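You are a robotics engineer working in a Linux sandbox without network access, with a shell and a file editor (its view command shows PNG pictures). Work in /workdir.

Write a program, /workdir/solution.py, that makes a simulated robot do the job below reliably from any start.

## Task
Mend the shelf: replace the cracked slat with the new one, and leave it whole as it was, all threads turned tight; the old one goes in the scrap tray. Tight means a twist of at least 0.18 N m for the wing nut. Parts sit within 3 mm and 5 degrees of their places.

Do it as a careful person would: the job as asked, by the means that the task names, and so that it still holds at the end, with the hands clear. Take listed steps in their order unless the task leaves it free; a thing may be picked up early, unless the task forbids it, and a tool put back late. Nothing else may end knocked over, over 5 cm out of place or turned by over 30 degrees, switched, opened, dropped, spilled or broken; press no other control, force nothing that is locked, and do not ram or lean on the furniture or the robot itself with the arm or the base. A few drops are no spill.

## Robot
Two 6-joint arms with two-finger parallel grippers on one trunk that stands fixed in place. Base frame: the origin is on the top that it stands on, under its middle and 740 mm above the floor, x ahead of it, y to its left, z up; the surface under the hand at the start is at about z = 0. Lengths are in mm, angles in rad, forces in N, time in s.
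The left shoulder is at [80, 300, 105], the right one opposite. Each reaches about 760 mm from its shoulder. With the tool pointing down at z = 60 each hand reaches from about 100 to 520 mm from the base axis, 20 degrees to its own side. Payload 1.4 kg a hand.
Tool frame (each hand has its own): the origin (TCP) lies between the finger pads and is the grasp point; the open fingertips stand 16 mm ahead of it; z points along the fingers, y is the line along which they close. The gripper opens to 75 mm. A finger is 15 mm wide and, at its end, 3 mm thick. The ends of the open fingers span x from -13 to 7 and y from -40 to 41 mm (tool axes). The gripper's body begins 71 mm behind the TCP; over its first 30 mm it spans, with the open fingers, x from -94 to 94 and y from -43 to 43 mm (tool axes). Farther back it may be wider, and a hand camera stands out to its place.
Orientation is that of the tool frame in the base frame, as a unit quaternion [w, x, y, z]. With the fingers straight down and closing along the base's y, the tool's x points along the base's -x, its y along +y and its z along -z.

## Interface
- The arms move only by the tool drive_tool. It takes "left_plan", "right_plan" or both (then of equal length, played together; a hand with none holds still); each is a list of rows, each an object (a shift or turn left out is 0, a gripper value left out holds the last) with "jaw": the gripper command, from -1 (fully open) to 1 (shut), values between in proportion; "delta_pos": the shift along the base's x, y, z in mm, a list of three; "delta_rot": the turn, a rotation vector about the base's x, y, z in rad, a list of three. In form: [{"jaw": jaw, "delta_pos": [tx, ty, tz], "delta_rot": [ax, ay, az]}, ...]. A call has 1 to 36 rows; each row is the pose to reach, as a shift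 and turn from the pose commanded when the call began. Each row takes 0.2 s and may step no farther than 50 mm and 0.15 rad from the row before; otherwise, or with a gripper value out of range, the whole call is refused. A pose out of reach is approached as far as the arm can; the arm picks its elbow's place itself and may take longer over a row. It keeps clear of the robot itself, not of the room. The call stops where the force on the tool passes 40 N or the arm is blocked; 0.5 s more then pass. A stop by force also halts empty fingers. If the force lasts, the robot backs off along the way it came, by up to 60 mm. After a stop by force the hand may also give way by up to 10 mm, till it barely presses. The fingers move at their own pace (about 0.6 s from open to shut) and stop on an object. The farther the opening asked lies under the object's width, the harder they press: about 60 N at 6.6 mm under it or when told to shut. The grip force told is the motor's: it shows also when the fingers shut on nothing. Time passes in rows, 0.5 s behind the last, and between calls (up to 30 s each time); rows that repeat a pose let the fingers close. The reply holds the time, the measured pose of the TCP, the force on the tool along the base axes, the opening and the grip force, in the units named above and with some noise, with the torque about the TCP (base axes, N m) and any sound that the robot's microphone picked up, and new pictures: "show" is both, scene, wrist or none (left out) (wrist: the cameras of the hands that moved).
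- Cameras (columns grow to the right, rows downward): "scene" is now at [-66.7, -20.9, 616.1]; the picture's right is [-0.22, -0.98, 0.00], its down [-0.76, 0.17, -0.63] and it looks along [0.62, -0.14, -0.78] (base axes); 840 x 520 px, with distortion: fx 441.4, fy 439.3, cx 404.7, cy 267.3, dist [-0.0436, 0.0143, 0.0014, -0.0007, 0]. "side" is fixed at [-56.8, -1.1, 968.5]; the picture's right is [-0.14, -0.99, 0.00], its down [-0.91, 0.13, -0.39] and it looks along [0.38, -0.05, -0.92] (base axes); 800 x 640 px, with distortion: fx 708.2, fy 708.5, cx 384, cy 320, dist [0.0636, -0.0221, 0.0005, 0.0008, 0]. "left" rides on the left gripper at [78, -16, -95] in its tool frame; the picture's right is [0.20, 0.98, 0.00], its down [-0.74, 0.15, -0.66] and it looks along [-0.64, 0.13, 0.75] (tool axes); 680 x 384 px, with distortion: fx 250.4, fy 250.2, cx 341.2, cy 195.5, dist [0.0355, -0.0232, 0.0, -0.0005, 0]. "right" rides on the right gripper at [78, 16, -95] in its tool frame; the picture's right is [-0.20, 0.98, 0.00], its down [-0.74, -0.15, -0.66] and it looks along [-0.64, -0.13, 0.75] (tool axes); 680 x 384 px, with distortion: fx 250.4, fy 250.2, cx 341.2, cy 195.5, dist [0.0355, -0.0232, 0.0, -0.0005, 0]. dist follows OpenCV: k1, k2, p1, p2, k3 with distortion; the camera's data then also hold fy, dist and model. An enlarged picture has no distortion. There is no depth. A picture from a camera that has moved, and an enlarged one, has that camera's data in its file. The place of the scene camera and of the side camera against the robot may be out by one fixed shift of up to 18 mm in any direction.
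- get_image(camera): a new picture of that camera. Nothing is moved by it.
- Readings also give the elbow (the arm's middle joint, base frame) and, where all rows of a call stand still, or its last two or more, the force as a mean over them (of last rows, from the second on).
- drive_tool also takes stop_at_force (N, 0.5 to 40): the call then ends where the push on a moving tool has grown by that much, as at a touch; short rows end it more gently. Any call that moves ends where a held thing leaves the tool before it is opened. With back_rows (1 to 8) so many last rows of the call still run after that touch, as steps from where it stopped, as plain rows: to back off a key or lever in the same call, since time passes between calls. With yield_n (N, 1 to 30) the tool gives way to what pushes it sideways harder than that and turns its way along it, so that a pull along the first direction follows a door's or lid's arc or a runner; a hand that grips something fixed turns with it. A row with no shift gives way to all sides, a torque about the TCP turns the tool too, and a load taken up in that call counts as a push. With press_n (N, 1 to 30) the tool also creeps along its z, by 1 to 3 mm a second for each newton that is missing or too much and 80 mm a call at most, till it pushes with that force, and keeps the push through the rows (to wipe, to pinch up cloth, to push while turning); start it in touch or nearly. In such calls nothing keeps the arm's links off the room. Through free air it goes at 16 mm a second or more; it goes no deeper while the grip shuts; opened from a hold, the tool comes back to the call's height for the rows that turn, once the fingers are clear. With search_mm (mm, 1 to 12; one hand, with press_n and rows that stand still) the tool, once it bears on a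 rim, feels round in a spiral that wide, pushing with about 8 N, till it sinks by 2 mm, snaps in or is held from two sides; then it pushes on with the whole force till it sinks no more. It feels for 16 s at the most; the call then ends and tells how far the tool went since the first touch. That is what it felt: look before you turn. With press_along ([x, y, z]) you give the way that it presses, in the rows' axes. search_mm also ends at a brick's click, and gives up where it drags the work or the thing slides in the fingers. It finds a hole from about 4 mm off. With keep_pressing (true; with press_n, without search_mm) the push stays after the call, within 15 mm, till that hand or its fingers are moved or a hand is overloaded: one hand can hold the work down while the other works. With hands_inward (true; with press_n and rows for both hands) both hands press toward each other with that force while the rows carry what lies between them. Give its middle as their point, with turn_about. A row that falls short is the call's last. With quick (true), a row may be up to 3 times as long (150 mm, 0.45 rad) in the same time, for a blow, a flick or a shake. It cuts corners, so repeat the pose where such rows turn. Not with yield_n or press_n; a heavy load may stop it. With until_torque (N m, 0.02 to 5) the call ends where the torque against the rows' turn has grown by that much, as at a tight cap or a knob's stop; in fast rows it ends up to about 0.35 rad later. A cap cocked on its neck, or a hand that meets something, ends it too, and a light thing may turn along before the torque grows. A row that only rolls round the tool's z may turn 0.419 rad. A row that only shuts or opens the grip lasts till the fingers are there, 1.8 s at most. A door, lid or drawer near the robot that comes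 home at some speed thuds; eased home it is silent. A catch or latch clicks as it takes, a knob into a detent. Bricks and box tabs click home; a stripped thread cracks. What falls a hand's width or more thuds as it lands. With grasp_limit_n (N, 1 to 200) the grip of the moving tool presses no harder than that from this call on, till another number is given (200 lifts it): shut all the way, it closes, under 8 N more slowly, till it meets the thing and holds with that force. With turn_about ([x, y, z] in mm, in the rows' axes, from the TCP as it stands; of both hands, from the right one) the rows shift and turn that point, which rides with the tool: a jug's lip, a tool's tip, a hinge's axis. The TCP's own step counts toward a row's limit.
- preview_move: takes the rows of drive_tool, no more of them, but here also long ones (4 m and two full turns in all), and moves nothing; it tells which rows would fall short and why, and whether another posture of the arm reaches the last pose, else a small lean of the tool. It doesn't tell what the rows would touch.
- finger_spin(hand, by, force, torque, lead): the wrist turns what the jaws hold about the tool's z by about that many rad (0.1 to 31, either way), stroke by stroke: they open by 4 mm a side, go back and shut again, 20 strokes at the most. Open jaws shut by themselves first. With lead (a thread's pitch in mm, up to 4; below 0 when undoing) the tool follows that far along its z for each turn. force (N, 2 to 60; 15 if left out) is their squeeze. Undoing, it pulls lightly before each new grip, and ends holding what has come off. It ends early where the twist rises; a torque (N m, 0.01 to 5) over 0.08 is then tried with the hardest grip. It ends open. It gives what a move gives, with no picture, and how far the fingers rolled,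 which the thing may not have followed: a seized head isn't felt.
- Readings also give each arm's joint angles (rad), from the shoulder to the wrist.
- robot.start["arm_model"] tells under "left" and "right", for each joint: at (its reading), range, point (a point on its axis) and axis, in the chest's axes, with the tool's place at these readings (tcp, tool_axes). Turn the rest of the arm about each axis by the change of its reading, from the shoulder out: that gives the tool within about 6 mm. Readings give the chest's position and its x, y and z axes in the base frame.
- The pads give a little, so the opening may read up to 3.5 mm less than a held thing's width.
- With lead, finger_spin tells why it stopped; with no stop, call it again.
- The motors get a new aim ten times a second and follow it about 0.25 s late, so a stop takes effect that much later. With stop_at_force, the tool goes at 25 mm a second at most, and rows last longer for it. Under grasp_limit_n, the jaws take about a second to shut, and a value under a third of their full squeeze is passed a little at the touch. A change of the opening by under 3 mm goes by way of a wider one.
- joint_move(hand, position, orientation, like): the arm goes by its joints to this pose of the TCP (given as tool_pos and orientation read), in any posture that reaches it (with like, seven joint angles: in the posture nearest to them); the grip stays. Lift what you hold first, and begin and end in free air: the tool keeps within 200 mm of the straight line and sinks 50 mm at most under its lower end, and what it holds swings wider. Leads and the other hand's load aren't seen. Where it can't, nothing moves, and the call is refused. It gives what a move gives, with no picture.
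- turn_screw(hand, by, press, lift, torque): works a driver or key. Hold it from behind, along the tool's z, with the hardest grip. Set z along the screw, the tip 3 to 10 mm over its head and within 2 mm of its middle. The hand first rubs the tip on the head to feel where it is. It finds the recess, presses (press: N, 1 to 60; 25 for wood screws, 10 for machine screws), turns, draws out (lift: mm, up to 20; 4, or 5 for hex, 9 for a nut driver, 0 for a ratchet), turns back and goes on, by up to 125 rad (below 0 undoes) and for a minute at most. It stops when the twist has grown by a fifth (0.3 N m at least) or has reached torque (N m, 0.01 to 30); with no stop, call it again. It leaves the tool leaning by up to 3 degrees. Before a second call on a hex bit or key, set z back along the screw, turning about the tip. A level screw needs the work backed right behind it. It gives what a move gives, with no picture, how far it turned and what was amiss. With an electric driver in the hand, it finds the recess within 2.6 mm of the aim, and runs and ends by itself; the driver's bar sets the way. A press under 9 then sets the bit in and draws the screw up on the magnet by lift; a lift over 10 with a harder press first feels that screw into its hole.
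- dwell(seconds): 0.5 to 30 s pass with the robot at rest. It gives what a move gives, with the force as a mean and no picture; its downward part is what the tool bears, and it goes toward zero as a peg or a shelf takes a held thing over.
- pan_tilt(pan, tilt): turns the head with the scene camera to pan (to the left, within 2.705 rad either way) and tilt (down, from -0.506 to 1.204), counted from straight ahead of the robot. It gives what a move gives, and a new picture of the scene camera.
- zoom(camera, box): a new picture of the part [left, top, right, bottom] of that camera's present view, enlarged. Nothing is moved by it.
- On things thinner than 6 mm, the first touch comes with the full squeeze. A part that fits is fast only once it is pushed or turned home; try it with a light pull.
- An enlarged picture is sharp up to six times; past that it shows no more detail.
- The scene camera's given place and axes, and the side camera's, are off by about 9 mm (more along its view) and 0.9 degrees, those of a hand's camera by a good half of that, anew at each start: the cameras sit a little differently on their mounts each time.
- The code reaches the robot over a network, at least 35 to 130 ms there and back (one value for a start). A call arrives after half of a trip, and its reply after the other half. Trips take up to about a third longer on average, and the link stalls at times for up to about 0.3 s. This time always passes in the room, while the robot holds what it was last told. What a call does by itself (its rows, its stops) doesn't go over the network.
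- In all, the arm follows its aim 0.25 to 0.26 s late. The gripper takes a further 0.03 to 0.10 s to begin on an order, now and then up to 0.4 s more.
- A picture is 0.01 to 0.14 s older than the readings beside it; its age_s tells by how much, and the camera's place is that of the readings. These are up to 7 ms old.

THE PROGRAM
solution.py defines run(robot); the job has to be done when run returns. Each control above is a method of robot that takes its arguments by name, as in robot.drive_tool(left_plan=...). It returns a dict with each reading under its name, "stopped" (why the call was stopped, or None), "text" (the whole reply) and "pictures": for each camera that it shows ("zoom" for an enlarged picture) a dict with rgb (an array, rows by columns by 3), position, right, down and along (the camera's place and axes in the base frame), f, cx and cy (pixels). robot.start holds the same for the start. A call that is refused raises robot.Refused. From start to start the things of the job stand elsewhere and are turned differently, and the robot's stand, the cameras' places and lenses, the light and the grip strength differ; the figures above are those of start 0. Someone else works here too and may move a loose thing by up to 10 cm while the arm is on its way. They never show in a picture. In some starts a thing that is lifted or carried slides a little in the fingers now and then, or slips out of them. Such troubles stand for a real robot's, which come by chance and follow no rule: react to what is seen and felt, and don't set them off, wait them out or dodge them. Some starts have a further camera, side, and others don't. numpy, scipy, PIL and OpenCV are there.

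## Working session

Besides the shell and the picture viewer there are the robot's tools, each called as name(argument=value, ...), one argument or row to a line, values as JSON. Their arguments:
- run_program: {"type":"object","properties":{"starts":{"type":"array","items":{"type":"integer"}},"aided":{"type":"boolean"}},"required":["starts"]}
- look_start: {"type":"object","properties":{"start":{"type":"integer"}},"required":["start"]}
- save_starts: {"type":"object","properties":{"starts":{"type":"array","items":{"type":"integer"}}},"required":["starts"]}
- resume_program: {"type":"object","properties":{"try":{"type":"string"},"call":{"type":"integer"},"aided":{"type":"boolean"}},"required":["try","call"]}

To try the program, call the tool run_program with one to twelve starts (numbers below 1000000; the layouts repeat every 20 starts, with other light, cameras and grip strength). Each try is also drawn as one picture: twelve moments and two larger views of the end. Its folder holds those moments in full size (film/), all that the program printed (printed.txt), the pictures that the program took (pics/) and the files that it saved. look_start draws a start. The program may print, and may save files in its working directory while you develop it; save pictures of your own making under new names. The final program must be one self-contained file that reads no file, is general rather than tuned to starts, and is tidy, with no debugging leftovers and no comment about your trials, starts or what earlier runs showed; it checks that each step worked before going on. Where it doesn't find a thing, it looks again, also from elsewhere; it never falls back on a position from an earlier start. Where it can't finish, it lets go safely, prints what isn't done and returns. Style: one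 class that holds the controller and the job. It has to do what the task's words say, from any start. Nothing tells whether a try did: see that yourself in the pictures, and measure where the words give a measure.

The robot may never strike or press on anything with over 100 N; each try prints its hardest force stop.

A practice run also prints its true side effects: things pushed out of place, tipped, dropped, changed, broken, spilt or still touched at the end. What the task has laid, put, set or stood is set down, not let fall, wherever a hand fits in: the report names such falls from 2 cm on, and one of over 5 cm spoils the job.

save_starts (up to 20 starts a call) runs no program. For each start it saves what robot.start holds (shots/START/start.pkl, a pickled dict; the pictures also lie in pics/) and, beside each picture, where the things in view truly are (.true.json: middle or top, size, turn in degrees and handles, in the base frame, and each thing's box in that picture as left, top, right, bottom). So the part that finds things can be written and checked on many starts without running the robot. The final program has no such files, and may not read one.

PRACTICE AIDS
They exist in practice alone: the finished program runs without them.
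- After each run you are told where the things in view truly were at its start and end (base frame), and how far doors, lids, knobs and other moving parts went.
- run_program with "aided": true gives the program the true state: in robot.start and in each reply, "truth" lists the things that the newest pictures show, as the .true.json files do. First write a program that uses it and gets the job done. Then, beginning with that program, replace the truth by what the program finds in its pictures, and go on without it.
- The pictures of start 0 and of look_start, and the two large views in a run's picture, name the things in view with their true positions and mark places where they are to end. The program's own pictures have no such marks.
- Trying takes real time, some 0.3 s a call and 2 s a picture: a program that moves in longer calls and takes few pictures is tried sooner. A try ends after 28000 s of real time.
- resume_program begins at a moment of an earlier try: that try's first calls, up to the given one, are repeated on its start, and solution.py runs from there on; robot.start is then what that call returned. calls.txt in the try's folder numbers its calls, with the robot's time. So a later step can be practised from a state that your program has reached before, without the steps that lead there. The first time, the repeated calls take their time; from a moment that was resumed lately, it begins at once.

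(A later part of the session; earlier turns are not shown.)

```bash
cd /workdir && cat src/d_handle.py
```

```text
    # ------------------------------------------------------------ choosing arms, grips and places

    @staticmethod
    def aloft(part, where):
        """The pose raised so far that the part clears the studs."""
        return raised(where, STUD_Z + (8 if part.small else 19) - underside(part, where))

    def leeway(self, arm, part, where, hand):
        """The arm's least room when it holds a part, with the hand placed so on it, at a pose and above it."""
        idle = next(other for other in self.arms if other is not arm)
        if norm(where[:2, 3] - idle.rest[:2, 3]) < 220 or norm(where[:2, 3] - apply(self.base, idle.foot)[:2]) < 220:
            return -1.0
        return min(self.room(arm, level @ hand) for level in (self.aloft(part, where), where))

    def snags(self, part, tool, gap):
        """How many points of the hand, at a pose, would be in something other than the part."""
        pieces = self.finger_bodies(tool, gap) + [body(PALM + HOUSING, tool)]
        points = np.vstack([apply(thing.pose, piece.points[::4]) for thing in pieces for piece in thing.shape])
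        return (self.clearance(points, part) < -2.5).sum()

    def handiest(self, arm, part, goal, hand, least=LEAST_ROOM):
        """The cost and pose of the best way round to lay a part, held so, at a goal."""
        options = [(np.inf, goal)]
        for turn in part.turns:
            end = nudged(goal, np.r_[0, 0, 0, 0, 0, turn])
            room = self.leeway(arm, part, end, hand)
            if room > least and self.snags(part, end @ hand, 2 * min(part.size[:2]) + SLACK) < SNAGS:
                options.append(((0.03 if part.small else 0.3) * (turn != 0) - 0.1 * room, end))
                if turn == 0:
                    break
        return min(options, key=lambda option: option[0])

    def plan_move(self, part, start, goal, arms=None, leans=(*LEANS, 0, *-LEANS[::2])):
        """The handiest arm and grip that take a part from one pose to another, or None."""
        plans = []
        for arm, hold in product(arms or self.arms, part.holds):
            for lean in leans:
                hand = hand_at(hold.point, hold.yaw, lean)
                room = self.leeway(arm, part, start, hand)
                snags = self.snags(part, start @ hand, hold.width + SLACK) if room > LEAST_ROOM else SNAGS
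                cost = self.handiest(arm, part, goal, hand)[0] if snags < SNAGS else np.inf
                if cost < np.inf:
                    cost += (lean if lean > 0 else 0.6 - lean) + 0.007 * norm(hold.point[:2])
                    cost += 0.05 * snags + 0.03 * (arm is not self.working) - 0.2 * room
                    plans.append(SimpleNamespace(cost=cost, arm=arm, hand=hand, hold=hold))
                    break
        return min(plans, key=lambda plan: plan.cost, default=None)

    def plan_return(self, part, start):
        """The arm and grip that take a part from a pose back to its place, or None."""
        if part.shape is NUT:
            return self.plan_move(part, start, start, [part.plan.arm], [part.plan.lean])
        return self.plan_move(part, start, part.home)

    def side_grips(self, part):
        """The arms and grips that can take a tumbled part, the fingertips down on what it lies on."""
        heading = np.arctan2(part.pose[1, 2], part.pose[0, 2])
        for hold, lean in product(part.side_holds, TIPPING_LEANS):
            point = apply(part.pose, hold.point)
            depth = (point[2] - underside(part, part.pose) - 3.5 - 2 * abs(lean)) / np.cos(lean)
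            hand = inv(part.pose) @ hand_at(point, heading + hold.yaw, lean) @ pose((0, 0, depth))
            if self.snags(part, part.pose @ hand, hold.width + SLACK) < SNAGS / 2:
                for arm in self.arms:
                    if self.leeway(arm, part, part.pose, hand) > LEAST_ROOM:
                        yield SimpleNamespace(arm=arm, hand=hand, hold=hold)

    def plan_righting(self, part):
        """The grip and the free place with which a tumbled part is stood as nearly upright as can be."""
        options = [(plan, pose(axes=hand_axes(0, lean) @ plan.hand[:3, :3].T)) for plan in self.side_grips(part) for lean in TIPPING_LEANS]
        spots = list(islice(self.free_spots(part, part.pose[:3, 3], 40), 8))
        for plan, attitude in sorted(options, key=lambda option: tilt_of(option[1]) + 0.05 * (option[0].arm is not self.working)):
            for spot in spots:
                goal = raised(spot @ attitude, -underside(part, attitude))
                if self.handiest(plan.arm, part, goal, plan.hand)[0] < np.inf:
                    return plan, berth(self.table, goal)
        raise Setback(f"the {part.name} lies where it cannot be gripped")

    def spacing(self, part, where):
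        """How far a part at a pose is from the nearest other thing on the table."""
        others = [thing for thing in [self.frame] + self.parts + self.fixtures if thing is not part]
        return distance_to(others + [booking for booking in self.bookings if booking.part is not part], apply(where, part.points))

    def free_spots(self, part, near, margin=20):
        """Poses for a part on the table, a margin clear of everything; first those near a point and not under an arm."""
        points = np.array(list(product(range(-290, 61, 25), range(-425, 426, 25), [0])))
        cramped = sum(np.maximum(200 - norm((points - apply(self.base, arm.foot))[:, :2], axis=1), 0) for arm in self.arms)
        order = np.argsort(norm(points - near, axis=1) + 4 * cramped)
        for point, yaw in product(points[order], np.radians([0] if part.small else [0, 90, 30, -30, 60, -60])):
            spot = pose(point, rot_z(yaw))
            if apply(inv(self.base) @ spot, part.points)[:, 0].min() > 50 and self.spacing(part, spot) > margin:
                yield spot

    def return_cost(self, part, start):
        """How awkward it is to take a part back from a pose, whichever way a nut's wings may point."""
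        plans = [self.plan_return(part, start @ pose(axes=rot_z(turn))) for turn in ((0, np.pi / 2) if part.shape is NUT else (0,))]
        return max(plan.cost if plan else np.inf for plan in plans)

    def parking(self, part):
        """Free spots from which one arm can take a part back to its place; the roomy and handy ones first."""
        for margin, cost in ((35 if part.small else 20, self.return_cost(part, part.home) + 0.07), (20, np.inf)):
            spots = self.free_spots(part, np.array([-200, 0, 0]), margin)
            yield from (spot for spot in spots if self.return_cost(part, spot) < cost)

    def plan_stage(self, part, place):
        """The grip for a part and where to lay it: in its place or, if that takes two moves, at a stop on the way."""
        if tumbled(part):
            return self.plan_righting(part)
        goal = self.goal_of(place)
        plan = self.plan_move(part, part.pose, goal)
        if plan:
            return plan, place
        if self.plan_move(part, part.pose, part.pose):
            for spot in self.free_spots(part, (part.pose[:3, 3] + goal[:3, 3]) / 2):
                plan = self.plan_move(part, part.pose, spot)
                if plan and self.plan_move(part, spot, goal):
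                    return plan, berth(self.table, spot)
        raise Setback(f"the {part.name} is out of reach")

    def withdraw(self, but=None):
        """Takes the arms to their places of rest beside the shelf."""
        for arm in self.arms:
            if arm is not but and norm(step_between(self.tool(arm), arm.rest)[:3]) > 50:
                self.travel(arm, arm.rest, gap=OPEN)

    def engage(self, arm):
        """Gives the shelf over to one arm."""
        self.withdraw(but=arm)
        self.working = arm
        if not arm.ready:
            self.prepare(arm)

    def prepare(self, arm):
        """Learns where a hand and its camera truly are, from its fingers and from views of the shelf."""
        side, calibrated, arm.views = np.sign(arm.foot[1]), self.calibrate_camera(arm), []
        for x, y, z, yaw in STATIONS:
            self.travel(arm, hand_at((x, y * side, z), np.radians(yaw * side), LEANS[0]), gap=OPEN)
            calibrated = calibrated or self.calibrate_camera(arm)
            if calibrated:
                arm.views += [view for view in [self.look(arm)] if view.placed]
            if len(arm.views) == 3:
                arm.ready = True
                return
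        raise Setback(f"the {arm.name} hand's camera does not show the shelf")

    # ------------------------------------------------------------ handling parts

    def grasp(self, arm, part, width):
        """Shuts the fingers on a part and notes how it lies in the hand: the pads centre it between them."""
        self.send(arm, [arm.aim] * 2, gap=0)
        if abs(self.opening(arm) + 1 - width) > 3.5:
            raise Setback(f"the fingers missed the {part.name}")
        arm.held, arm.grip, arm.width = part, inv(self.tool(arm)) @ part.pose, self.opening(arm)
        if not part.small:
            arm.grip[:3, :3] = rot_z(-wrap(yaw_of(arm.grip[:3, :3] @ DOWN), np.pi / 2)) @ arm.grip[:3, :3]
        arm.grip[1, 3] -= apply(arm.grip, (0, 0, part.size[2] / 2))[1]
        arm.first_grip, part.seated = arm.grip, False

    def let_go(self, arm):
        """Opens the fingers a little and rises clear."""
        arm.held = None
        self.send(arm, [arm.aim] * 2, gap=arm.gap or self.opening(arm) + SLACK)
        self.settle(arm, [self.eased(arm, raised(self.aimed(arm), 25))], pace=8)

    def lifts(self, arm, height):
        """Pulls gently, and tells whether the held part rose from the shelf.  If not, the pull is taken back."""
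        start, errors, doubt = self.tool(arm), arm.errors, arm.doubt
        self.ease(arm, [raised(start, height)])
        if self.tool(arm)[2, 3] > start[2, 3] + 0.37 * height:
            self.look(arm)
        if self.tool(arm)[2, 3] > start[2, 3] + 0.37 * height:
            return True
        arm.errors, arm.doubt = errors, doubt
        self.ease(arm, [start])
        return False

    def pick(self, part, plan):
        arm = plan.arm
        self.engage(arm)
        self.travel(arm, raised(part.pose @ plan.hand, 45), gap=plan.hold.width + SLACK)
        play = 1.0 if part.seated else 2.0
        if not self.locate(arm, part, spread((play, play, 0.3), (0.2, 0.2, play))):
            raise Setback(f"the {part.name} is not where it was")
        if self.room(arm, part.pose @ plan.hand) < 0 or self.snags(part, part.pose @ plan.hand, arm.gap) > 2 * SNAGS:
            raise Setback(f"the {part.name} needs another grip")
        self.reach(arm, raised(part.pose @ plan.hand, 18), 2.5)
        self.ease(arm, [part.pose @ plan.hand])
        if not self.locate(arm, part, spread((1, 1, 0.2), (0.2, 0.2, 1))):
            raise Setback(f"the {part.name} is not where it was")
        if norm(step_between(self.tool(arm), part.pose @ plan.hand)[:3]) > 1.6:
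            self.reach(arm, part.pose @ plan.hand)
        self.grasp(arm, part, plan.hold.width)
        if not self.lifts(arm, 14):
            arm.held = None
            raise Setback(f"the {part.name} sticks")

    def see_grip(self, arm):
        """Finds how the held part now lies in the hand."""
        self.locate(arm, arm.held, spread((1.0, 0.2, 0.6), (0.4, 1.2, 0.4), self.tool(arm)[:3, :3]))
        arm.grip = inv(self.tool(arm)) @ arm.held.pose

    def carrying_pose(self, arm):
        return self.aloft(arm.held, arm.held.pose) @ inv(arm.grip)

    def hoist(self, arm):
        self.send(arm, self.path(arm, [self.eased(arm, self.carrying_pose(arm))], 6))
        self.see_grip(arm)

    def carry(self, arm, goal):
        """Carries the held part to above a goal, high enough however it hangs in the fingers."""
        self.travel(arm, self.aloft(arm.held, goal) @ inv(arm.grip), self.carrying_pose(arm)[2, 3])
        self.see_grip(arm)

    @staticmethod
    def check_grip(arm):
        if norm(step_between(arm.first_grip, arm.grip)[3:]) > 0.12:
            raise Setback(f"the {arm.held.name} has turned in the fingers")

    def jiggle(self, arm, where, size):
        """Rubs the held part round a pose, so that it slips over a rim that it rests on."""
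        turn = 0 if arm.held.small else 0.008
        phases = np.linspace(0, 4 * np.pi, 25)[1:]
        steps = [size * np.sin(a / 4) ** 0.5 * np.array([np.cos(a), np.sin(a), 0, 0, 0, turn * np.sin(2.5 * a)]) for a in phases]
        aims = self.path(arm, [nudged(where, step) @ inv(arm.grip) for step in steps])
        self.send(arm, aims + self.shiver(arm, aims[-1])[3:])

    def drift(self, arm, goal):
        """The level shift and turn that would bring the held part over the goal."""
        self.see_grip(arm)
        return step_between(arm.held.pose, goal) * (1, 1, 0, 0, 0, 1)

    def insert(self, arm, goal):
        """Lowers the held part into a snug place, steering and jiggling it where it catches."""
        part, bias, sizes = arm.held, np.zeros(6), [9, 7, 5, 8, 6, 4, 6, 4, 3]
        height, most = part.pose[2, 3] - goal[2, 3], np.array([5, 5, 0, 0, 0, 0.03])
        while True:
            wanted = -5 if height < 4 else height - 9
            self.ease(arm, [nudged(raised(goal, wanted), bias) @ inv(arm.grip)])
            height = part.pose[2, 3] - goal[2, 3]
            if height < (3 if wanted == -5 else 1.5):
                return
            if height < max(wanted + 5, 3):
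                bias = np.zeros(6)
            elif sizes:
                bias = np.clip(bias + 0.8 * self.drift(arm, goal), -most, most)
                self.jiggle(arm, nudged(raised(goal, height - 6), bias), sizes.pop())
                height = part.pose[2, 3] - goal[2, 3]
            else:
                raise Setback(f"the {part.name} does not go in")

    def touch_down(self, arm, goal):
        """Lowers the held part until it rests on something."""
        part = arm.held
        for wanted in np.arange(part.pose[2, 3] - goal[2, 3] - 9, -32, -7):
            self.ease(arm, [raised(goal, wanted) @ inv(arm.grip)])
            if part.pose[2, 3] - goal[2, 3] > wanted + 4.5:
                break
        if part.pose[2, 3] - goal[2, 3] > 14:
            raise Setback(f"the {part.name} does not go down")

    @staticmethod
    def goal_of(place):
        return levelled(place.on.pose) @ place.offset

    def goal_in_grip(self, arm, place):
        """The pose in which the held part, as it now lies in the hand, can be laid in a place."""
        if place.snug:
            self.check_grip(arm)
        for least in (LEAST_ROOM, 0.02):
            cost, goal = self.handiest(arm, arm.held, self.goal_of(place), inv(arm.grip), least)
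            if cost < np.inf:
                return goal
        raise Setback(f"the {arm.held.name} cannot reach its place in this grip")

    def place(self, arm, place):
        """Lays the held part in a place and lets it go."""
        part = arm.held
        self.hoist(arm)
        self.carry(arm, self.goal_in_grip(arm, place))
        if place.on is self.tray:
            if not (self.locate(arm, self.tray, spread((2, 2, 0.3), (0.2, 0.2, 1))) or self.spot(arm, self.tray, self.tray.pose)):
                raise Setback("the scrap tray is not where it was")
            self.carry(arm, self.goal_in_grip(arm, place))
        goal = self.goal_in_grip(arm, place)
        above = raised(goal, max(place.rim - goal[2, 3], 0) + 4)
        self.reach(arm, raised(above, 6) @ inv(arm.grip), np.inf, pace=15)
        if place.snug:
            self.see_grip(arm)
            self.reach(arm, above @ inv(arm.grip), 1.2, pace=12)
            self.insert(arm, goal)
        else:
            self.touch_down(arm, goal)
        self.let_go(arm)
        if not self.locate(arm, part, spread((1.5, 1.5, 0.6), (0.4, 0.4, 1.5))):
            raise Setback(f"the {part.name} does not lie as it was laid")

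    def empty_hand(self):
        """Lays down what the working hand still holds, on a free spot near by, and rises clear."""
        arm, part, tried = self.working, self.working.held, []
        for spot in self.free_spots(part, part.pose[:3, 3]) if part else ():
            if arm.held is None or len(tried) == 3:
                break
            if all(norm(spot[:3, 3] - other) > 80 for other in tried) and self.handiest(arm, part, spot, inv(arm.grip))[0] < np.inf:
                tried.append(spot[:3, 3])
                try:
                    if underside(part, part.pose) < STUD_Z and not self.lifts(arm, 12):
                        break
                    return self.place(arm, berth(self.table, spot))
                except Setback as setback:
                    print(f"While freeing the hand: {setback}.")
        if arm.held is not None:
            self.ease(arm, [raised(self.tool(arm), -max(0, self.clearance(apply(part.pose, part.points), part).min()))])
        return self.let_go(arm)

    def move(self, part, place):
        """Takes a part one stage towards a place.  If that goes wrong, it frees the hand and finds the part again."""
        plan, stage = (None, place) if self.working.held else self.plan_stage(part, place)
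        try:
            if plan:
                self.pick(part, plan)
            self.place(self.working, stage)
        except Setback as setback:
            print(f"Looking again: {setback}.")
            self.empty_hand()
            self.search(part)
            if place.on is self.tray:
                self.search(self.tray)

    def lies_in(self, part, place):
        miss = inv(self.goal_of(place)) @ part.pose
        turn = 0 if part.small else abs(wrap(yaw_of(miss), np.pi))
        level = abs(miss[2, 3]) < (2.5 if place.snug else 8) and tilt_of(miss) * max(part.size) < (3.5 if place.snug else 9)
        return level and tilt_of(miss) < 0.09 and norm(miss[:2, 3]) < place.slack and turn * max(part.size) < place.slack + 1

    def bring(self, part, place):
        for _ in range(ATTEMPTS):
            self.move(part, place)
            if self.lies_in(part, place):
                return
        raise Setback(f"the {part.name} does not get to its place")

    def is_parked(self, part):
        """Whether a part stands on the open table, ready to be taken back to its place."""
        standing = part is not self.working.held and part.pose[2, 3] < 7 and tilt_of(part.pose) < (0.25 if part.small else 0.06)
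        return standing and self.spacing(part, part.pose) > 10 and self.plan_return(part, part.pose) is not None

    def set_aside(self, part):
        """Parks a part on the table, unless it is parked already; each try goes to another spot."""
        spots = islice(self.parking(part), ATTEMPTS)
        while not self.is_parked(part):
            spot = next(spots, None)
            if spot is None:
                raise Setback(f"the {part.name} cannot be laid aside")
            self.move(part, berth(self.table, spot))
        self.bookings = [booking for booking in self.bookings if booking.part is not part]
```

```bash
cd /workdir && cat src/e_nut.py src/f_job.py
```

```text
    # ------------------------------------------------------------ turning the wing nuts

    def plan_turning(self, nut):
        """The arm, lean and range of the hand's yaw for work on a nut on its stud."""
        yaws, plans = np.radians(np.arange(-115, 116, 5)), []
        for arm, lean in product(self.arms, LEANS):
            points = [apply(nut.home, (0, 0, z)) for z in (6, 28)]
            usable = [yaw for yaw in yaws if all(self.room(arm, hand_at(point, yaw, lean)) > LEAST_ROOM for point in points)]
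            if len(usable) > 12:
                span = usable[-1] - usable[0]
                cost = lean + 3 * max(0, 1.9 - span) - 0.1 * span
                plans.append(SimpleNamespace(cost=cost, arm=arm, lean=lean, middle=usable[0] + span / 2, span=span))
        if not plans:
            raise Setback("a wing nut is out of reach")
        return min(plans, key=lambda plan: plan.cost)

    def see_nut(self, arm, nut):
        """Tells whether a nut sits squarely on its stud; notes how high, and how its wings stand."""
        seat = np.r_[nut.home[:2, 3], np.clip(nut.pose[2, 3], COLLAR_Z, THREAD_Z)]
        view, others = self.look(arm, seat + (0, 0, 8), 2.2), self.bystanders([nut])
        for rise, turn, play in product((0, -2.5, 2.5), np.radians([0, 20, -20, 40, -40, 60, -60, 80, -80]), (0.4, 1.2)):
            guess = pose(seat + (0, 0, rise), rot_z(yaw_of(nut.pose) + turn))
            fit = fit_shape(view, NUT, guess, others, spread((play, play, 0.8), (0.3, 0.3, 8)))
            if fit.share > nut.likely:
                nut.pose = fit.pose
                return True
        return False

    def on_stud(self, nut, plan):
        """Looks from above whether a nut is on its stud; if it is not, finds where it is."""
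        for yaw in plan.middle + plan.span * np.array([0, 0.3]):
            if norm(nut.pose[:2, 3] - nut.home[:2, 3]) > 15:
                break
            self.engage(plan.arm)
            self.travel(plan.arm, hand_at(apply(nut.home, (0, 0, 40)), yaw, plan.lean), gap=WING_GAP)
            if self.see_nut(plan.arm, nut):
                return True
            self.search(nut)
        return False

    @staticmethod
    def screwing(nut, tool, angle, pitch=PITCH):
        """Tool poses that turn about the nut's axis and follow its thread."""
        axis, angles = pose(nut.pose[:3, 3]), np.linspace(0, angle, int(abs(angle) / 0.13) + 2)[1:]
        return [axis @ pose((0, 0, pitch * a / (2 * np.pi)), rot_z(a)) @ inv(axis) @ tool for a in angles]

    def grip_on_stud(self, nut, plan, way):
        """Grips a nut, by its hub or its wings, for the longest stroke that way.  Returns that stroke."""
        arm, first, wings = plan.arm, plan.middle - way * plan.span / 2, None
        for _ in range(4):
            if wings is None or abs(wrap(yaw_of(nut.pose) - wings)) > 0.1:
                wings = yaw_of(nut.pose)
                lost, hold = min(((max((way * (wings + hold.yaw - first) + 0.1) % (2 * np.pi) - 0.1, 0), hold)
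                                  for hold in HUB_HOLDS + WING_HOLDS), key=lambda option: option[0])
            elif norm(apply(self.tool(arm), (0, 0, PAD)) - nut.pose[:3, 3] - hold.point) < 3:
                break
            start = hand_at(nut.pose[:3, 3] + hold.point, first + way * lost, plan.lean)
            self.settle(arm, self.screwing(nut, self.aimed(arm), self.turn_between(arm, self.aimed(arm), start), 0) + [start])
            arm.aim = self.reading(arm)
            if not self.see_nut(arm, nut):
                raise Setback("the wing nut does not show on its stud")
        self.grasp(arm, nut, hold.width)
        return way * (plan.span - lost)

    def twist(self, arm, angle, **options):
        return self.send(arm, self.path(arm, self.screwing(arm.held, self.tool(arm), angle)), **options)

    def release_nut(self, arm):
        arm.held = None
        self.send(arm, [arm.aim] * 2, gap=WING_GAP)

    def work_nut(self, nut, plan, way, turn):
        """Grips a nut and turns it, stroke after stroke.  Tells whether a turn ended the work, or the nut left its stud."""
        for _ in range(ATTEMPTS):
            if not self.on_stud(nut, plan):
                return False
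            try:
                for _ in range(45):
                    if turn(self.grip_on_stud(nut, plan, way)):
                        return True
                    self.release_nut(plan.arm)
                break
            except Setback as setback:
                print(f"Looking again: {setback}.")
                self.release_nut(plan.arm)
        raise Setback("a wing nut does not turn as it should")

    def unscrew(self, nut, plan):
        """Turns a nut until it comes off, as a rule in the hand."""
        strokes = []

        def turn(stroke):
            self.twist(plan.arm, stroke)
            strokes.append(stroke)
            height = max(nut.pose[2, 3], COLLAR_Z + PITCH * sum(strokes) / (2 * np.pi))
            return height > THREAD_Z - 0.3 and self.lifts(plan.arm, 9)

        self.work_nut(nut, plan, 1, turn)

    def start_nut(self, nut, plan):
        """Sets a nut on its stud and turns it under a light push until the thread holds it."""
        arm, grip = plan.arm, self.plan_return(nut, nut.pose)
        self.pick(nut, grip)
        self.hoist(arm)
        goal = pose((*nut.home[:2, 3], THREAD_Z), rot_z(plan.middle + plan.span / 2 - grip.hold.yaw))
        for size in (4, 5, 6, 7):
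            self.check_grip(arm)
            self.carry(arm, goal)
            self.check_grip(arm)
            self.reach(arm, raised(goal, 4.5) @ inv(arm.grip), 1.2)
            self.ease(arm, [raised(goal, -5) @ inv(arm.grip)])
            self.jiggle(arm, nudged(raised(goal, -5), 0.8 * self.drift(arm, goal)), size)
            self.ease(arm, self.screwing(nut, raised(self.tool(arm), -5), -plan.span))
            if not self.lifts(arm, 9):
                return self.release_nut(arm)
        raise Setback("the wing nut does not take the thread")

    def tighten(self, nut, plan):
        """Runs a nut down, then turns it by small steps until the twist is well over what is asked."""
        arm, running, stops = plan.arm, [0.1], []

        def turn(stroke):
            if stops and stops[-1] < COLLAR_Z + 1.8:
                return self.draw_tight(arm, stroke, np.median(running) + 2 * TIGHT)
            if "torque" in (self.twist(arm, stroke, until_torque=0.25) or ""):
                stops.append(nut.pose[2, 3])
            else:
                running.append(self.torque(arm))
            return len(stops) > 4

        if not self.work_nut(nut, plan, -1, turn):
            raise Setback("the wing nut came off its stud")
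        self.release_nut(arm)
        if not self.on_stud(nut, plan) or nut.pose[2, 3] > COLLAR_Z + 1.8 or len(stops) > 4:
            raise Setback("the wing nut binds before it is down")

    def draw_tight(self, arm, stroke, torque):
        """Tells whether the held nut withstood that torque within the stroke."""
        for _ in range(int(abs(stroke) / 0.05)):
            self.send(arm, self.path(arm, self.screwing(arm.held, self.aimed(arm), -0.05)) * 3)
            if self.torque(arm) > torque:
                self.send(arm, self.path(arm, [self.tool(arm)]))
                return True
        return False

    # ------------------------------------------------------------ the job

    def find_shelf(self):
        """Finds the shelf in an overview, and from then on reckons in its frame."""
        marks = self.landmarks()
        for view in chain([view_of(self.robot.start["pictures"]["scene"])], self.overviews()):
            score, guess = find_flat(view, marks, (135, 185, 36), ((380, 0), (300, 500)), np.radians(np.arange(-30, 31, 5)), [])
            moved = [body(mark.shape, guess @ mark.pose) for mark in marks]
            fit = best_fit(view, moved, [], guess[:3, 3], spread(12, 2), True)
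            if score > 0.5 and fit.share > 0.35:
                break
        else:
            raise Setback("the shelf is not to be found")
        shelf = nudged(guess, fit.step)
        self.head, self.base = inv(shelf), inv(pose(shelf[:3, 3] * (1, 1, 0), rot_z(yaw_of(shelf))))
        self.fixtures = [sized_body(LEAFLET, pose((BACK_X + 105, 0, 0))), sized_body(POST, self.base)]
        for arm in self.arms:
            self.fixtures.append(sized_body(MOUNT, self.base @ pose(arm.foot * (1, 1, 0))))
            arm.aim = arm.last_look = self.reading(arm)
            foot, side = apply(self.base, arm.foot), np.sign(arm.foot[1])
            bearing = side * np.arcsin(np.clip((390 - side * foot[1]) / 280, 0, 0.9))
            arm.rest = hand_at(foot * (1, 1, 0) + rot_z(bearing) @ (280, 0, 125), bearing, 0.15)

    def find_cracked_slat(self):
        """Finds the slat with a crack in the views of one hand or, failing that, of both."""
        shares = np.zeros(len(self.slats))
        for arm in sorted(self.arms, key=lambda a: norm(apply(self.base, a.foot))):
            self.engage(arm)
            for view in arm.views:
                shares += [crack_share(view, slat, self.scenery([slat]) + view.hand) for slat in self.slats]
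            second, first = np.sort(shares)[-2:]
            if first > 0.01 + 2 * second:
                self.old_slat = self.slats[shares.argmax()]
                self.old_slat.shape, self.old_slat.name = OLD_SLAT, "cracked slat"
                return
        raise Setback("no slat shows a crack")

    def find_loose(self, name, home):
        part = new_part(name, home)
        self.search(part)
        self.parts.append(part)
        return part

    def survey(self):
        """Finds all things, plans the work on the nuts, and books room on the table for the long parts."""
        self.find_shelf()
        self.withdraw()
        self.find_cracked_slat()
        self.new_slat = self.find_loose("slat", self.old_slat.home[:3, 3])
        self.tray = self.find_loose("scrap tray", (0, 0, 0))
        self.slats = [self.new_slat if slat is self.old_slat else slat for slat in self.slats]
        for nut in self.nuts:
            nut.plan = self.plan_turning(nut)
        self.scrap = berth(self.tray, pose((0, 0, TRAY_Z)), rim=self.tray.size[2] + 6, slack=45)
        self.bookings = [sized_body(SLAT, self.goal_of(self.plan_stage(self.old_slat, self.scrap)[1]), part=self.old_slat)]
        for batten in self.battens[::-1]:
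            self.bookings += [sized_body(BATTEN, spot, part=batten) for spot in islice(self.parking(batten), 1)]

    def sunk_parts(self):
        """The small parts that have fallen between the slats."""
        return [part for part in self.nuts + self.collars if (np.abs(apply(part.pose, (0, 0, 6))) < (80, 140, RAIL_Z - 4)).all()]

    def take_apart(self):
        """Takes off the nuts, collars and battens, as far as they are on, and parks them on the table."""
        for part in self.nuts + self.collars + self.battens:
            if all(part is not sunk for sunk in self.sunk_parts()):
                if part.shape is NUT:
                    self.unscrew(part, part.plan)
                self.set_aside(part)

    def scrap_old_slat(self):
        if not self.lies_in(self.old_slat, self.scrap):
            self.bring(self.old_slat, self.scrap)

    def fish_out(self):
        """Takes out one slat after another until what has fallen between them can be picked up."""
        for part in self.sunk_parts():
            places = [part.pose]
            while not self.is_parked(part):
                try:
                    self.search(part, places if any(slat.seated for slat in self.slats) else None)
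                    self.set_aside(part)
                except Setback:
                    seated = [slat for slat in self.slats if slat.seated]
                    if not seated:
                        raise
                    slat = min(seated, key=lambda s: norm(s.pose[:3, 3] - part.pose[:3, 3]))
                    self.set_aside(slat)
                    places = [part.pose, slat.home]

    def seat(self, part, rim):
        if not part.seated:
            self.bring(part, berth(self.frame, part.home, rim, slack=2.8))
            part.pose, part.seated = part.home, True

    def put_in_slats(self):
        for slat in self.slats:
            self.seat(slat, RAIL_Z)

    def put_back_battens_and_collars(self):
        for part in self.battens[::-1] + self.collars[::-1]:
            self.seat(part, STUD_Z)

    def fasten(self, nut):
        """Screws a nut on tight; whenever that goes wrong, it is taken off and laid aside for a new start."""
        for _ in range(ATTEMPTS):
            self.set_aside(nut)
            try:
                self.start_nut(nut, nut.plan)
                return self.tighten(nut, nut.plan)
            except Setback as setback:
                print(f"Starting again: {setback}.")
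                self.empty_hand()
                self.search(nut)
                self.unscrew(nut, nut.plan)
        raise Setback("a wing nut does not go on")

    def fasten_nuts(self):
        for nut in self.nuts[::-1]:
            self.fasten(nut)

    def mend(self):
        """Does the steps in turn.  If a part falls between the slats, the shelf is opened again to get it out."""
        steps = [("finding the things", self.survey),
                 ("taking off the wing nuts, collars and battens", self.take_apart),
                 ("laying the cracked slat in the scrap tray", self.scrap_old_slat),
                 ("picking up what fell into the frame", self.fish_out),
                 ("putting in the new slat", self.put_in_slats),
                 ("putting back the battens and collars", self.put_back_battens_and_collars),
                 ("tightening the wing nuts", self.fasten_nuts),
                 ("taking the hands clear", self.withdraw)]
        done, reopenings = 0, 3
        while done < len(steps):
            try:
                steps[done][1]()
                done += 1
            except (Setback, self.robot.Refused) as reason:
                if not (self.sunk_parts() and reopenings):
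                    print(f"Stopped: {reason}.  Not done: {'; '.join(name for name, _ in steps[done:])}.")
                    return self.stand_down()
                print(f"Opening the shelf: {reason}.")
                done, reopenings = 1, reopenings - 1
        return print("The shelf is mended.")

    def stand_down(self):
        try:
            self.empty_hand()
            self.withdraw()
        except (Setback, self.robot.Refused) as reason:
            print(f"The hands are not clear: {reason}.")


def run(robot):
    ShelfMender(robot).mend()
```

```bash
cd /workdir && sed -n 333,473p src/a_geom.py; sed -n 1,36p src/b_ctrl.py
```

```text
        return SimpleNamespace(step=np.zeros(6), information=np.zeros((6, 6)), share=0.0, ends=0.0, count=0)
    arms, tangents = apply(inv(move), points) - pivot, tangents @ move[:3, :3]
    step, stiffness = start.copy(), inv(prior)
    for reach in reaches:
        points = pivot + step[:3] + arms @ rot(step[3:]).T
        pixels = project(view, points)
        across = unit(project(view, points + 0.1 * tangents @ rot(step[3:]).T) - pixels)[:, ::-1] * (-1, 1)
        offset, found = match_edges(view, pixels, across, contrast, reach)
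        targets = pixels + offset[:, None] * across
        by_shift = np.stack([((project(view, points + 0.01 * e) - pixels) * across).sum(1) / 0.01 for e in np.eye(3)], 1)
        slopes = np.c_[by_shift, np.cross(points - pivot - step[:3], by_shift)]
        for scale in reach * np.array([0.6, 0.4, 0.3, 0.25, 0.25]):
            miss = ((targets - project(view, pivot + step[:3] + arms @ rot(step[3:]).T)) * across).sum(1)
            weight = found / (1 + (miss / scale) ** 2) ** 1.5 / (2 * scale) ** 2
            information = (slopes * weight[:, None]).T @ slopes
            step = step + np.linalg.solve(information + stiffness, slopes.T @ (weight * miss) - stiffness @ step)
    agree = found & (np.abs(miss) < 0.5 * reaches[-1])
    weight, lengthwise = clearness(contrast) ** 2, np.linalg.svd(tangents, full_matrices=False)[2][0]
    crosswise = weight * (np.abs(tangents @ lengthwise) < 0.6)
    return SimpleNamespace(step=step, information=information, count=int(agree.sum()),
                           share=agree @ weight / weight.sum(), ends=agree @ crosswise / (crosswise.sum() + 0.5))


def search_edges(view, subjects, others, pivot, prior, tries=900):
    """Likely steps of the subjects within a wide prior, best first, found by an annealed random search."""
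    points, tangents, contrast = visible_edges(view, subjects, others)
    if len(points) < 8:
        return [np.zeros(6)]
    chance, root = np.random.default_rng(0), np.linalg.cholesky(prior)
    chosen = np.argsort(-clearness(contrast) * chance.uniform(0.2, 1, len(points)))[:350]
    arms, tangents, contrast = points[chosen] - pivot, tangents[chosen], contrast[chosen]
    tints, best = tint(view.rgb), np.zeros((1, 6))
    for width, span in ((1.1, 9), (0.45, 7), (0.25, 5), (0.14, 3.5), (0.08, 2.5), (0.04, 2)):
        count = tries * (3 if len(best) == 1 else 1)
        draws = best[chance.integers(len(best), size=count)] + width * chance.normal(size=(count, 6))
        draws[:len(best)] = best
        steps = draws @ root.T
        turns = rot(steps[:, 3:]).transpose(0, 2, 1)
        moved = pivot + steps[:, None, :3] + arms @ turns
        pixels = project(view, moved)
        across = span * unit(project(view, moved + 0.1 * tangents @ turns) - pixels)[..., ::-1] * (-1, 1)
        blurred = cv2.GaussianBlur(tints, (0, 0), span / 2)
        change = change_along(sample(blurred, pixels + across) - sample(blurred, pixels - across), contrast)
        match = np.where(in_picture(view, pixels), np.tanh(change / 0.25), 0.3).mean(1)
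        ranked = draws[np.argsort(0.002 * (draws ** 2).sum(1) - match)[:150]]
        crowded = np.tril(norm(ranked[:, None] - ranked, axis=2) < 3 * width, -1).sum(1)
        best = ranked[crowded < 3][:24]
    return list(best[:12:4] @ root.T)


def best_fit(view, subjects, others, pivot, prior, wide):
    """Fits the subjects' edges, after a search of the whole prior if it is wide."""
    starts = search_edges(view, subjects, others, pivot, prior) if wide else [np.zeros(6)]
    scale = max(1.0, round(0.8 * view.focal[0] / norm(pivot - view.pose[:3, 3])) / 2)
    fits = [fit_edges(view, subjects, others, pivot, prior, start, scale * np.array([10, 6, 4, 3])) for start in starts]
    rough = max(fits, key=lambda fit: fit.count * fit.share)
    return fit_edges(view, subjects, others, pivot, prior, rough.step, scale * np.array([4, 3, 2.5]))


def fit_shape(view, shape, guess, others, prior, wide=False):
    """Fits one shape near a guessed pose."""
    fit = best_fit(view, [body(shape, guess)], others, guess[:3, 3], prior, wide)
    fit.pose = nudged(guess, fit.step)
    return fit


def fit_ends(view, part, fit, others, prior):
    """Slides the fit of a long part along its length, if its ends and holes then show much better."""
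    axis = np.r_[fit.pose[:3, part.size.argmax()], 0, 0, 0]
    slid = [fit_shape(view, part.shape, nudged(fit.pose, axis * shift), others, prior + 16 * np.outer(axis, axis))
            for shift in (range(-104, 105, 8) if fit.ends < 0.7 else ())]
    return max([fit] + slid, key=lambda option: option.ends + option.share + 0.3 * (option is fit))


def grid(centre, half, cell, height):
    axes = [np.arange(c - h, c + h + cell / 2, cell) for c, h in zip(centre, half)]
    return np.stack(np.meshgrid(*axes, [height], indexing="ij"), -1)[:, :, 0]


def top_view(view, points, surface, others):
    """The picture's colours at a grid of points, and whether each is seen with nothing but the surface behind it."""
    pixels, eye = project(view, points), view.pose[:3, 3]
    owner = cast(eye, unit(points.reshape(-1, 3) - eye), [surface] + others)[2].reshape(points.shape[:2])
    return sample(view.rgb, pixels), in_picture(view, pixels) & (owner == 0) & ((points - eye) @ view.pose[:3, 2] > 20)


def find_flat(view, bodies, size, region, yaws, others, cell=4.0):
    """Where in a region (centre, half size) of the table a flat thing's colours match best: a score and a pose."""
    points = grid(*region, cell, size[2])
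    rgb, seen = top_view(view, points, body(TABLE, pose()), others)
    best = 0.0, pose()
    if not seen.any():
        return best
    hues = tint(rgb)[..., :2]
    hues = (hues - np.percentile(hues[seen], 30, axis=0)) * seen[..., None]
    radius = cell * np.ceil(norm(size[:2]) / cell)
    offsets = grid((0, 0), (radius, radius), cell, size[2])

    def summed(image, weights):
        return cv2.filter2D(np.float32(image), -1, np.float32(weights), borderType=cv2.BORDER_CONSTANT)

    for yaw in yaws:
        local = offsets @ rot_z(yaw)
        inside = (np.abs(local[..., :2]) <= size[:2]).all(-1)
        colours = cast(ZENITH, unit(local.reshape(-1, 3) - ZENITH), bodies)[1].reshape(local.shape)
        pattern = tint(colours)[..., :2] * inside[..., None]
        power = (pattern ** 2).sum(-1)
        match = summed(hues[..., 0], pattern[..., 0]) + summed(hues[..., 1], pattern[..., 1])
        score = 2 * match / (summed((hues ** 2).sum(-1), inside) + 0.7 * summed(seen, power) + 0.3 * power.sum())
        if score.max() > best[0]:
            best = score.max(), pose(points.reshape(-1, 3)[score.argmax()] * (1, 1, 0), rot_z(yaw))
    return best


def strange_spots(view, bodies, height):
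    """Points at a height over the bodies round which the picture has the most edges that they do not explain."""
    tints = tint(view.rgb)
    edges = np.clip(norm(np.concatenate(np.gradient(tints, axis=(0, 1)), axis=2), axis=2) / 0.05 - 0.6, 0, 1)
    for pixel in project(view, visible_edges(view, bodies, [], 3)[0]):
        cv2.circle(edges, tuple(pixel.round().astype(int).tolist()), 4, 0, -1)
    energy = cv2.GaussianBlur(edges, (0, 0), 9)
    rows, columns = np.nonzero((energy == cv2.dilate(energy, np.ones((31, 31)))) & (energy > 0.02))
    rays = rays_through(view, np.c_[columns, rows])
    points = view.pose[:3, 3] + rays * np.minimum(cast(view.pose[:3, 3], rays, bodies)[0], 1e4)[:, None]
    near = (points[:, 2] < STUD_Z + 1) & (norm(points - view.pose[:3, 3], axis=1) < 380)
    best = np.flatnonzero(near)[np.argsort(-energy[rows, columns][near])]
    return points[best] + rays[best] * height / rays[best, 2:]


def novelty(view, thing, others):
    """The share of a thing's edges in the view that would not be there without it."""
    own, known = (project(view, visible_edges(view, *bodies, 2)[0]) for bodies in (([thing], others), (others, [])))
    return np.mean(norm(own[:, None] - known, axis=2).min(1, initial=np.inf) > 2.5)


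def crack_share(view, slat, others):
    """The share of a slat's top that thin dark lines cover."""
    rgb, seen = top_view(view, apply(slat.pose, grid((0, 0), (74, 19), 0.5, 12)), slat, others)
    light, seen = np.log(rgb.sum(-1) + 24), cv2.erode(np.uint8(seen), np.ones((21, 21))) > 0
    dark = cv2.morphologyEx(light, cv2.MORPH_BLACKHAT, np.ones((1, 11)), borderType=cv2.BORDER_REPLICATE) > 0.15
    return (dark & seen)[:, 6:-6].sum() / seen.size


# ---------------------------------------------------------------- the controller and the job

DOWN = np.diag([-1.0, 1.0, -1.0])
OPEN, WING_GAP, SLACK, PAD = 75.0, 58.0, 15.0, 12.0
TIGHT, ATTEMPTS, LEAST_ROOM, SNAGS, SHORT = 0.18, 8, 0.07, 10, "fell short"
STATIONS = [(-60, 60, 135, -30), (0, 40, 115, -95), (-60, 0, 105, 10), (-40, 130, 135, -60), (-100, 30, 125, -10), (0, -30, 115, -70)]
LEANS, TIPPING_LEANS = np.radians([10, 15, 20, 25, 30]), np.radians([-27, -18, -9, 0, 12, 24, 35])
JOINTS, LEVERS = [0, 1, 3, 4, 5, 6], np.array([1, 1, 1, 100, 100, 100])
ROCKING = np.array([0.012, 0.009, -0.009, -0.012, -0.012, 0.012])
ERROR_SIGMA = np.r_[[0.03] * 6, 15, 15, 4, 0.01, 0.015, 0.02, 0.015, 0.01, 0.02, [1.0] * 3, [0.006] * 3]
PLAY_SIGMA = np.r_[0.7, 0.7, 0.5, [0.0025] * 3]


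class Setback(Exception):
    """A step did not work."""


def hand_axes(yaw, lean):
    """The tool pointing down, leaning towards its camera about the line of closing, then turned by yaw."""
    return rot_z(yaw) @ rot([0, -lean, 0]) @ DOWN


def holds(width, yaws, points):
    """Ways to grip a part across a width: the hand's yaw (degrees) and the place of its pads, on the part."""
    return [SimpleNamespace(width=width, yaw=np.radians(yaw), point=np.array(point, float)) for point in points for yaw in yaws]


def hand_at(point, yaw, lean):
    return pose(point, hand_axes(yaw, lean)) @ pose((0, 0, -PAD))


HUB_HOLDS, WING_HOLDS = holds(16, (67.5, -67.5, 112.5, -112.5), [(0, 0, 7)]), holds(41, (0, 180), [(0, 0, 14)])
HALF_TURNS, ANY_TURNS = np.radians([0, 180]), np.radians(np.arange(0, 360, 45))
ON_SIDE = rot([0, np.pi / 2, 0])
```

```bash
cd /workdir && cat dev/dbg.py dev/x_drop.py dev/L dev/show.py dev/u.py; ls; ls runs | tail -20
```

```text
import pickle, time
np.set_printoptions(suppress=True, precision=1, linewidth=200)
DEG = np.array([1, 1, 1, 57.3, 57.3, 57.3])
SHAPES = ('FRAME', 'SLAT', 'OLD_SLAT', 'BATTEN', 'COLLAR', 'NUT', 'TRAY', 'TABLE')
FITS = []
_best_fit = best_fit


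def best_fit(*a):
    FITS.append(_best_fit(*a))
    return FITS[-1]


def fits():
    s = ' '.join('%.2f/%d' % (f.share, f.count) for f in (FITS if len(FITS) < 4 else sorted(FITS, key=lambda f: -f.share)[:3]))
    FITS.clear()
    return s


def show(T):
    return '[%.1f %.1f %.1f y%.1f t%.1f]' % (*T[:3, 3], np.degrees(yaw_of(T)), np.degrees(tilt_of(T)))


class Tap:
    def __init__(self, robot, outer):
        self.__dict__.update(r=robot, o=outer, calls=0, start=robot.start, Refused=robot.Refused)

    def __getattr__(self, k):
        def f(**kw):
            self.calls += 1
            r = getattr(self.r, k)(**kw)
            if 'truth' in r: self.o.readings['truth'] = r['truth']
            if r.get('pictures'): self.o.raw = list(r['pictures'].values())[0]
            odd = [l for l in r['text'].split('\n') if 'sound' in l or 'heard' in l or 'short' in l or (k == 'drive_tool' and not l.startswith(('time', 'left_', 'right_', 'chest', 'head', 'left joints', 'right joints', 'stopped', 'truth')))]
            if r.get('stopped') or odd: self.o.say('!!', k, r.get('stopped'), odd)
            return r
        return f


def traced(name, after=None, top=False):
    def f(self, *a, **k):
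        if top and self.depth == 0:
            self.op += 1
            if self.op < self.skip: return
            self.checkpoint(self.op)
        self.depth += 1
        if after is None: self.say('>', name, *[x.name for x in a if hasattr(x, 'name')])
        try:
            r = getattr(ShelfMender, name)(self, *a, **k)
            if after: self.say('<', name, getattr(r, 'name', r), after(self, *a, **k))
        except Setback as e:
            if not hasattr(e, 'told'): self.say('!! SETBACK in', name, e); e.told = 1
            raise
        finally:
            self.depth -= 1
        return r
    return f


def heldinfo(s, arm, *a, **k):
    return '%s gap %.1f F %s Tz %.2f' % (s.about(arm.held) if arm.held else '', s.opening(arm), np.array(s.readings[arm.name + '_ft_force']), s.torque(arm))


class Debug(ShelfMender):
    n = depth = op = skip = 0
    save = True

    def __init__(self, robot):
        super().__init__(Tap(robot, self))
        f = [t for t in robot.start.get('truth', []) if t['name'] == 'shelf frame']
        self.F0 = np.array(f[0]['centre']) * (1, 1, 0) if f else np.zeros(3)

    def say(self, *a):
        with open('log.txt', 'a') as f: print('%d %ds' % (self.robot.calls, self.readings['time']) + ' ' * self.depth, *a, file=f)

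    def truth(self, name, near):
        T = self.readings.get('truth') or []
        c = [(np.r_[(np.array(t['centre']) - self.F0)[:2], t['foot_top_z'][0]], t['yaw'] + 90, t['tilt']) for t in T if name in t['name'] and 'centre' in t and 'tilt' in t]
        return '%s y%d t%d' % min(c, key=lambda a: norm(a[0] - near)) if c else ''

    def about(self, part):
        return show(part.pose) + ' true ' + self.truth(part.name, part.pose[:3, 3])

    def hand_picture(self, *a):
        v = super().hand_picture(*a)
        self.n += 1
        v.n = self.n
        self.view = v
        return v

    def dump(self, v, tag):
        if not self.save: return
        ps = self.parts + ([tag] if hasattr(tag, 'name') and all(tag is not p for p in self.parts) else [])
        if hasattr(tag, 'name'): tag = [p is tag for p in ps].index(True)
        parts = [([k for k in SHAPES if globals()[k] is p.shape][0], p.pose, p.seated) for p in ps]
        d = dict(v.__dict__, rgb=cv2.imencode('.png', self.raw['rgb'])[1], parts=parts, hands=[(self.tool(a), self.opening(a)) for a in self.arms], truth=self.readings.get('truth'), F0=self.F0,
                 readings=[self.reading(a) for a in self.arms], tag=tag, base=self.base, hand=None)
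        pickle.dump(d, open(f'v{v.n:03d}.pkl', 'wb'))

    def look(self, arm, point=None, enlarged=1.0):
        before = self.tool(arm); fits()
        v = super().look(arm, point, enlarged)
        self.say(f'  look v{v.n} {arm.name[0]} x{enlarged} {v.placed}', fits(), step_between(before, self.tool(arm)) * DEG)
        self.dump(v, 'look')
        return v

    def locate(self, arm, part, prior):
        r = super().locate(arm, part, prior)
        self.say(f'  fit v{self.n} {part.name} {r}', fits(), self.about(part))
        self.dump(self.view, part)
        return r

    def choose_pose(self, v, part, guesses, prior):
        r = super().choose_pose(v, part, guesses, prior)
        self.say(f'  choose v{v.n} {part.name} {r}', fits(), 'guess', show(guesses[0]), self.about(part))
        self.dump(v, part)
        return r

    def on_table(self, *a):
        r = super().on_table(*a)
        self.say('  on_table %.2f' % r[0], show(r[1]))
        return r

    def see_nut(self, arm, nut):
        r = super().see_nut(arm, nut)
        self.say(f'  nut v{self.n} {r}', fits(), self.about(nut))
        self.dump(self.view, nut)
        return r

    def calibrate_camera(self, arm):
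        fits()
        r = super().calibrate_camera(arm)
        self.say(f'  cal v{self.n} {r}', fits(), arm.mount[:3, 3])
        self.view.pose = self.tool(arm) @ arm.mount
        self.dump(self.view, 'cal')
        return r

    reach = traced('reach', lambda s, arm, t, *a, **k: step_between(t, s.tool(arm)) * DEG)
    ease = traced('ease', lambda s, arm, t: str(step_between(t[-1], s.tool(arm)) * DEG) + heldinfo(s, arm))
    twist = traced('twist', lambda s, arm, angle, **k: '%d ' % np.degrees(angle) + heldinfo(s, arm))
    for _n in ('grasp', 'jiggle', 'hoist', 'lifts', 'draw_tight', 'carry'):
        locals()[_n] = traced(_n, heldinfo)
    for _n in ('pick', 'place', 'prepare', 'start_nut', 'tighten', 'search', 'empty_hand', 'plan_righting', 'fish_out'):
        locals()[_n] = traced(_n)
    for _n in ('survey', 'unscrew', 'set_aside', 'scrap_old_slat', 'seat', 'fasten'):
        locals()[_n] = traced(_n, top=True)

    def checkpoint(self, k):
        """state at step k, for resume_program at call self.robot.calls"""
        shapes = {id(globals()[n]): n for n in SHAPES}
        for a in self.arms: a.views = []

        class P(pickle.Pickler):
            def persistent_id(s, o): return shapes.get(id(o))
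        with open(f'cp{k:02d}_call{self.robot.calls}.pkl', 'wb') as f:
            P(f).dump(dict({a: b for a, b in self.__dict__.items() if a not in ('robot', 'view', 'raw')}, _calls=self.robot.calls))
        self.say('== checkpoint', k)

    @classmethod
    def restore(cls, robot, blob):
        import io

        class U(pickle.Unpickler):
            def persistent_load(s, n): return globals()[n]
        self = cls.__new__(cls)
        self.__dict__.update(U(io.BytesIO(blob)).load())
        self.robot = Tap(robot, self)
        self.robot.calls = self._calls
        self.skip, self.op = self.op, 0
        self.readings.update({k: v for k, v in robot.start.items() if k != 'pictures'})
        return self


def run(robot):
    Debug(robot).mend()

class Enough(Exception): pass


class Dropper(Debug):
    armed = False

    def send(self, arm, aims, gap=None, **o):
        if self.readings['time'] > self.limit: raise Enough
        if self.armed and arm.held is not None:
            self.armed = False
            k = self.rng.integers(1, len(aims) + 1) if self.where == 'hoist' else self.rng.integers(1, 5)
            super().send(arm, aims[:k])
            part, arm.held = arm.held, None
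            self.say('!! DROP', self.where, part.name, self.about(part))
            super().send(arm, [arm.aim] * 2, gap=self.opening(arm) + 6)
            arm.held = part
            return super().send(arm, aims[k:] + [aims[-1]] * 3, gap=0)
        return super().send(arm, aims, gap, **o)

    def maybe(self, where, arm):
        p = self.force if self.force is not None else (0.1 if arm.held.small else 0.06)
        if self.rng.random() < p and self.drops < 9:
            self.armed, self.where, self.force, self.drops = True, where, 0.0, self.drops + 1

    def hoist(self, arm):
        self.maybe('hoist', arm); super().hoist(arm)

    def carry(self, arm, goal):
        self.maybe('carry', arm); super().carry(arm, goal)

    def set_aside(self, part):
        self.force = None
        super().set_aside(part)
        if part.small and not hasattr(part, 'tested'):
            part.tested, self.force = True, 0.75
            self.move(part, berth(self.table, levelled(part.pose)))
            super().set_aside(part)
        self.force = None

    def fasten_nuts(self): raise Enough


def run(robot):
    m = Dropper(robot)
    m.rng, m.drops, m.force, m.limit = np.random.default_rng(int(abs(sum(robot.start['left_tool_pos'])) * 100)), 0, None, 2300
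    try: m.mend()
    except Enough: print('enough')
#!/bin/bash
# L run from to : log lines by call number
awk -v a=$2 -v b=$3 '$1>=a && $1<=b' /workdir/runs/$1/log.txt | grep -v 'look v.*True' | cut -c1-175; echo
"""show.py run cols width n n n ... (suffix r = raw)"""
from u import *
ims=[]
for n in sys.argv[4:]:
    run=sys.argv[1]
    if ':' in n: run,n=n.split(':')
    v=loadv(f'runs/{run}/v{int(n.rstrip("r")):03d}*')
    im=v.raw[:,:,::-1].copy() if n.endswith('r') else overlay(v,v.bodies+v.hand,[TB],1.5 if int(sys.argv[3])>700 else 1)
    cv2.putText(im,n,(5,25),0,.8,(255,255,0),2); ims.append(im)
tile(ims,int(sys.argv[2]),int(sys.argv[3]))
import sys,pickle,time,json,glob,os
sys.path.insert(0,'/workdir')
from core import *
np.set_printoptions(suppress=True,precision=2,linewidth=170)
def toolpose(r,h):
    q=r[h+'_orientation'];return pose(r[h+'_tool_pos'],Rotation.from_quat([*q[1:],q[0]]).as_matrix())
def fingers(T,gap): return [body(FINGERS[s],T@pose((0,s*gap/2,0))) for s in SIDES]
def shelf():
    B=[body(FRAME,pose())]+[body(OLD_SLAT if y==-33 else SLAT,pose((0,y,20))) for y in SLAT_YS]
    for s in SIDES: B+=[body(BATTEN,pose((s*94,0,32))),body(COLLAR,pose((s*94,0,46))),body(NUT,pose((s*94,0,54)))]
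    return B
TB=body(TABLE,pose())
def overlay(v,subj,others,sc=1,spacing=4,gamma=1):
    im=cv2.resize((255*(v.rgb[:,:,::-1]/255)**gamma).astype(np.uint8),None,fx=sc,fy=sc,interpolation=cv2.INTER_CUBIC)
    P,_,_=visible_edges(v,subj,others,spacing)
    for u in (project(v,P)+.5)*sc-.5: cv2.circle(im,(int(round(u[0]*16)),int(round(u[1]*16))),10,(0,255,0),-1,cv2.LINE_AA,4)
    return im
def tile(ims,cols,w,out='/workdir/dev/t.png'):
    ims=[cv2.resize(i,(w,int(i.shape[0]*w/i.shape[1])),interpolation=cv2.INTER_AREA) for i in ims]
    H=max(i.shape[0] for i in ims);ims=[np.pad(i,((0,H-i.shape[0]),(0,0),(0,0))) for i in ims]
    while len(ims)%cols: ims.append(ims[0]*0)
    cv2.imwrite(out,np.vstack([np.hstack(ims[i:i+cols]) for i in range(0,len(ims),cols)]))
def loadpic(path):
    p=json.load(open(path[:-4]+'.json')); p={k:(np.array(v,float) if isinstance(v,list) else v) for k,v in p.items()}
    p['rgb']=cv2.imread(path)[:,:,::-1].copy(); return p
def loadv(path):
    d=pickle.load(open(glob.glob(path)[0],'rb'));v=SimpleNamespace(**d);v.raw=cv2.imdecode(d['rgb'],1);v.rgb=cv2.GaussianBlur(v.raw.astype(np.float32),(0,0),.8)
    v.bodies=[body(FRAME,pose(),seated=True,name='FRAME')]+[body(globals()[n],T,seated=s,name=n) for n,T,s in d['parts']]
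    v.hand=[b for T,g in d['hands'] for b in fingers(T,g)+[body(PALM,T)]]
    return v
__pycache__
core.py
dev
pics
runs
shots
solution.py
src
start0
008_start6
008_start8
008_start9
009_start10
009_start15
009_start5
009_start7
010_start10
011_start0
011_start1
011_start11
011_start13
011_start14
011_start17
011_start2
011_start3
011_start4
011_start6
011_start8
011_start9
```

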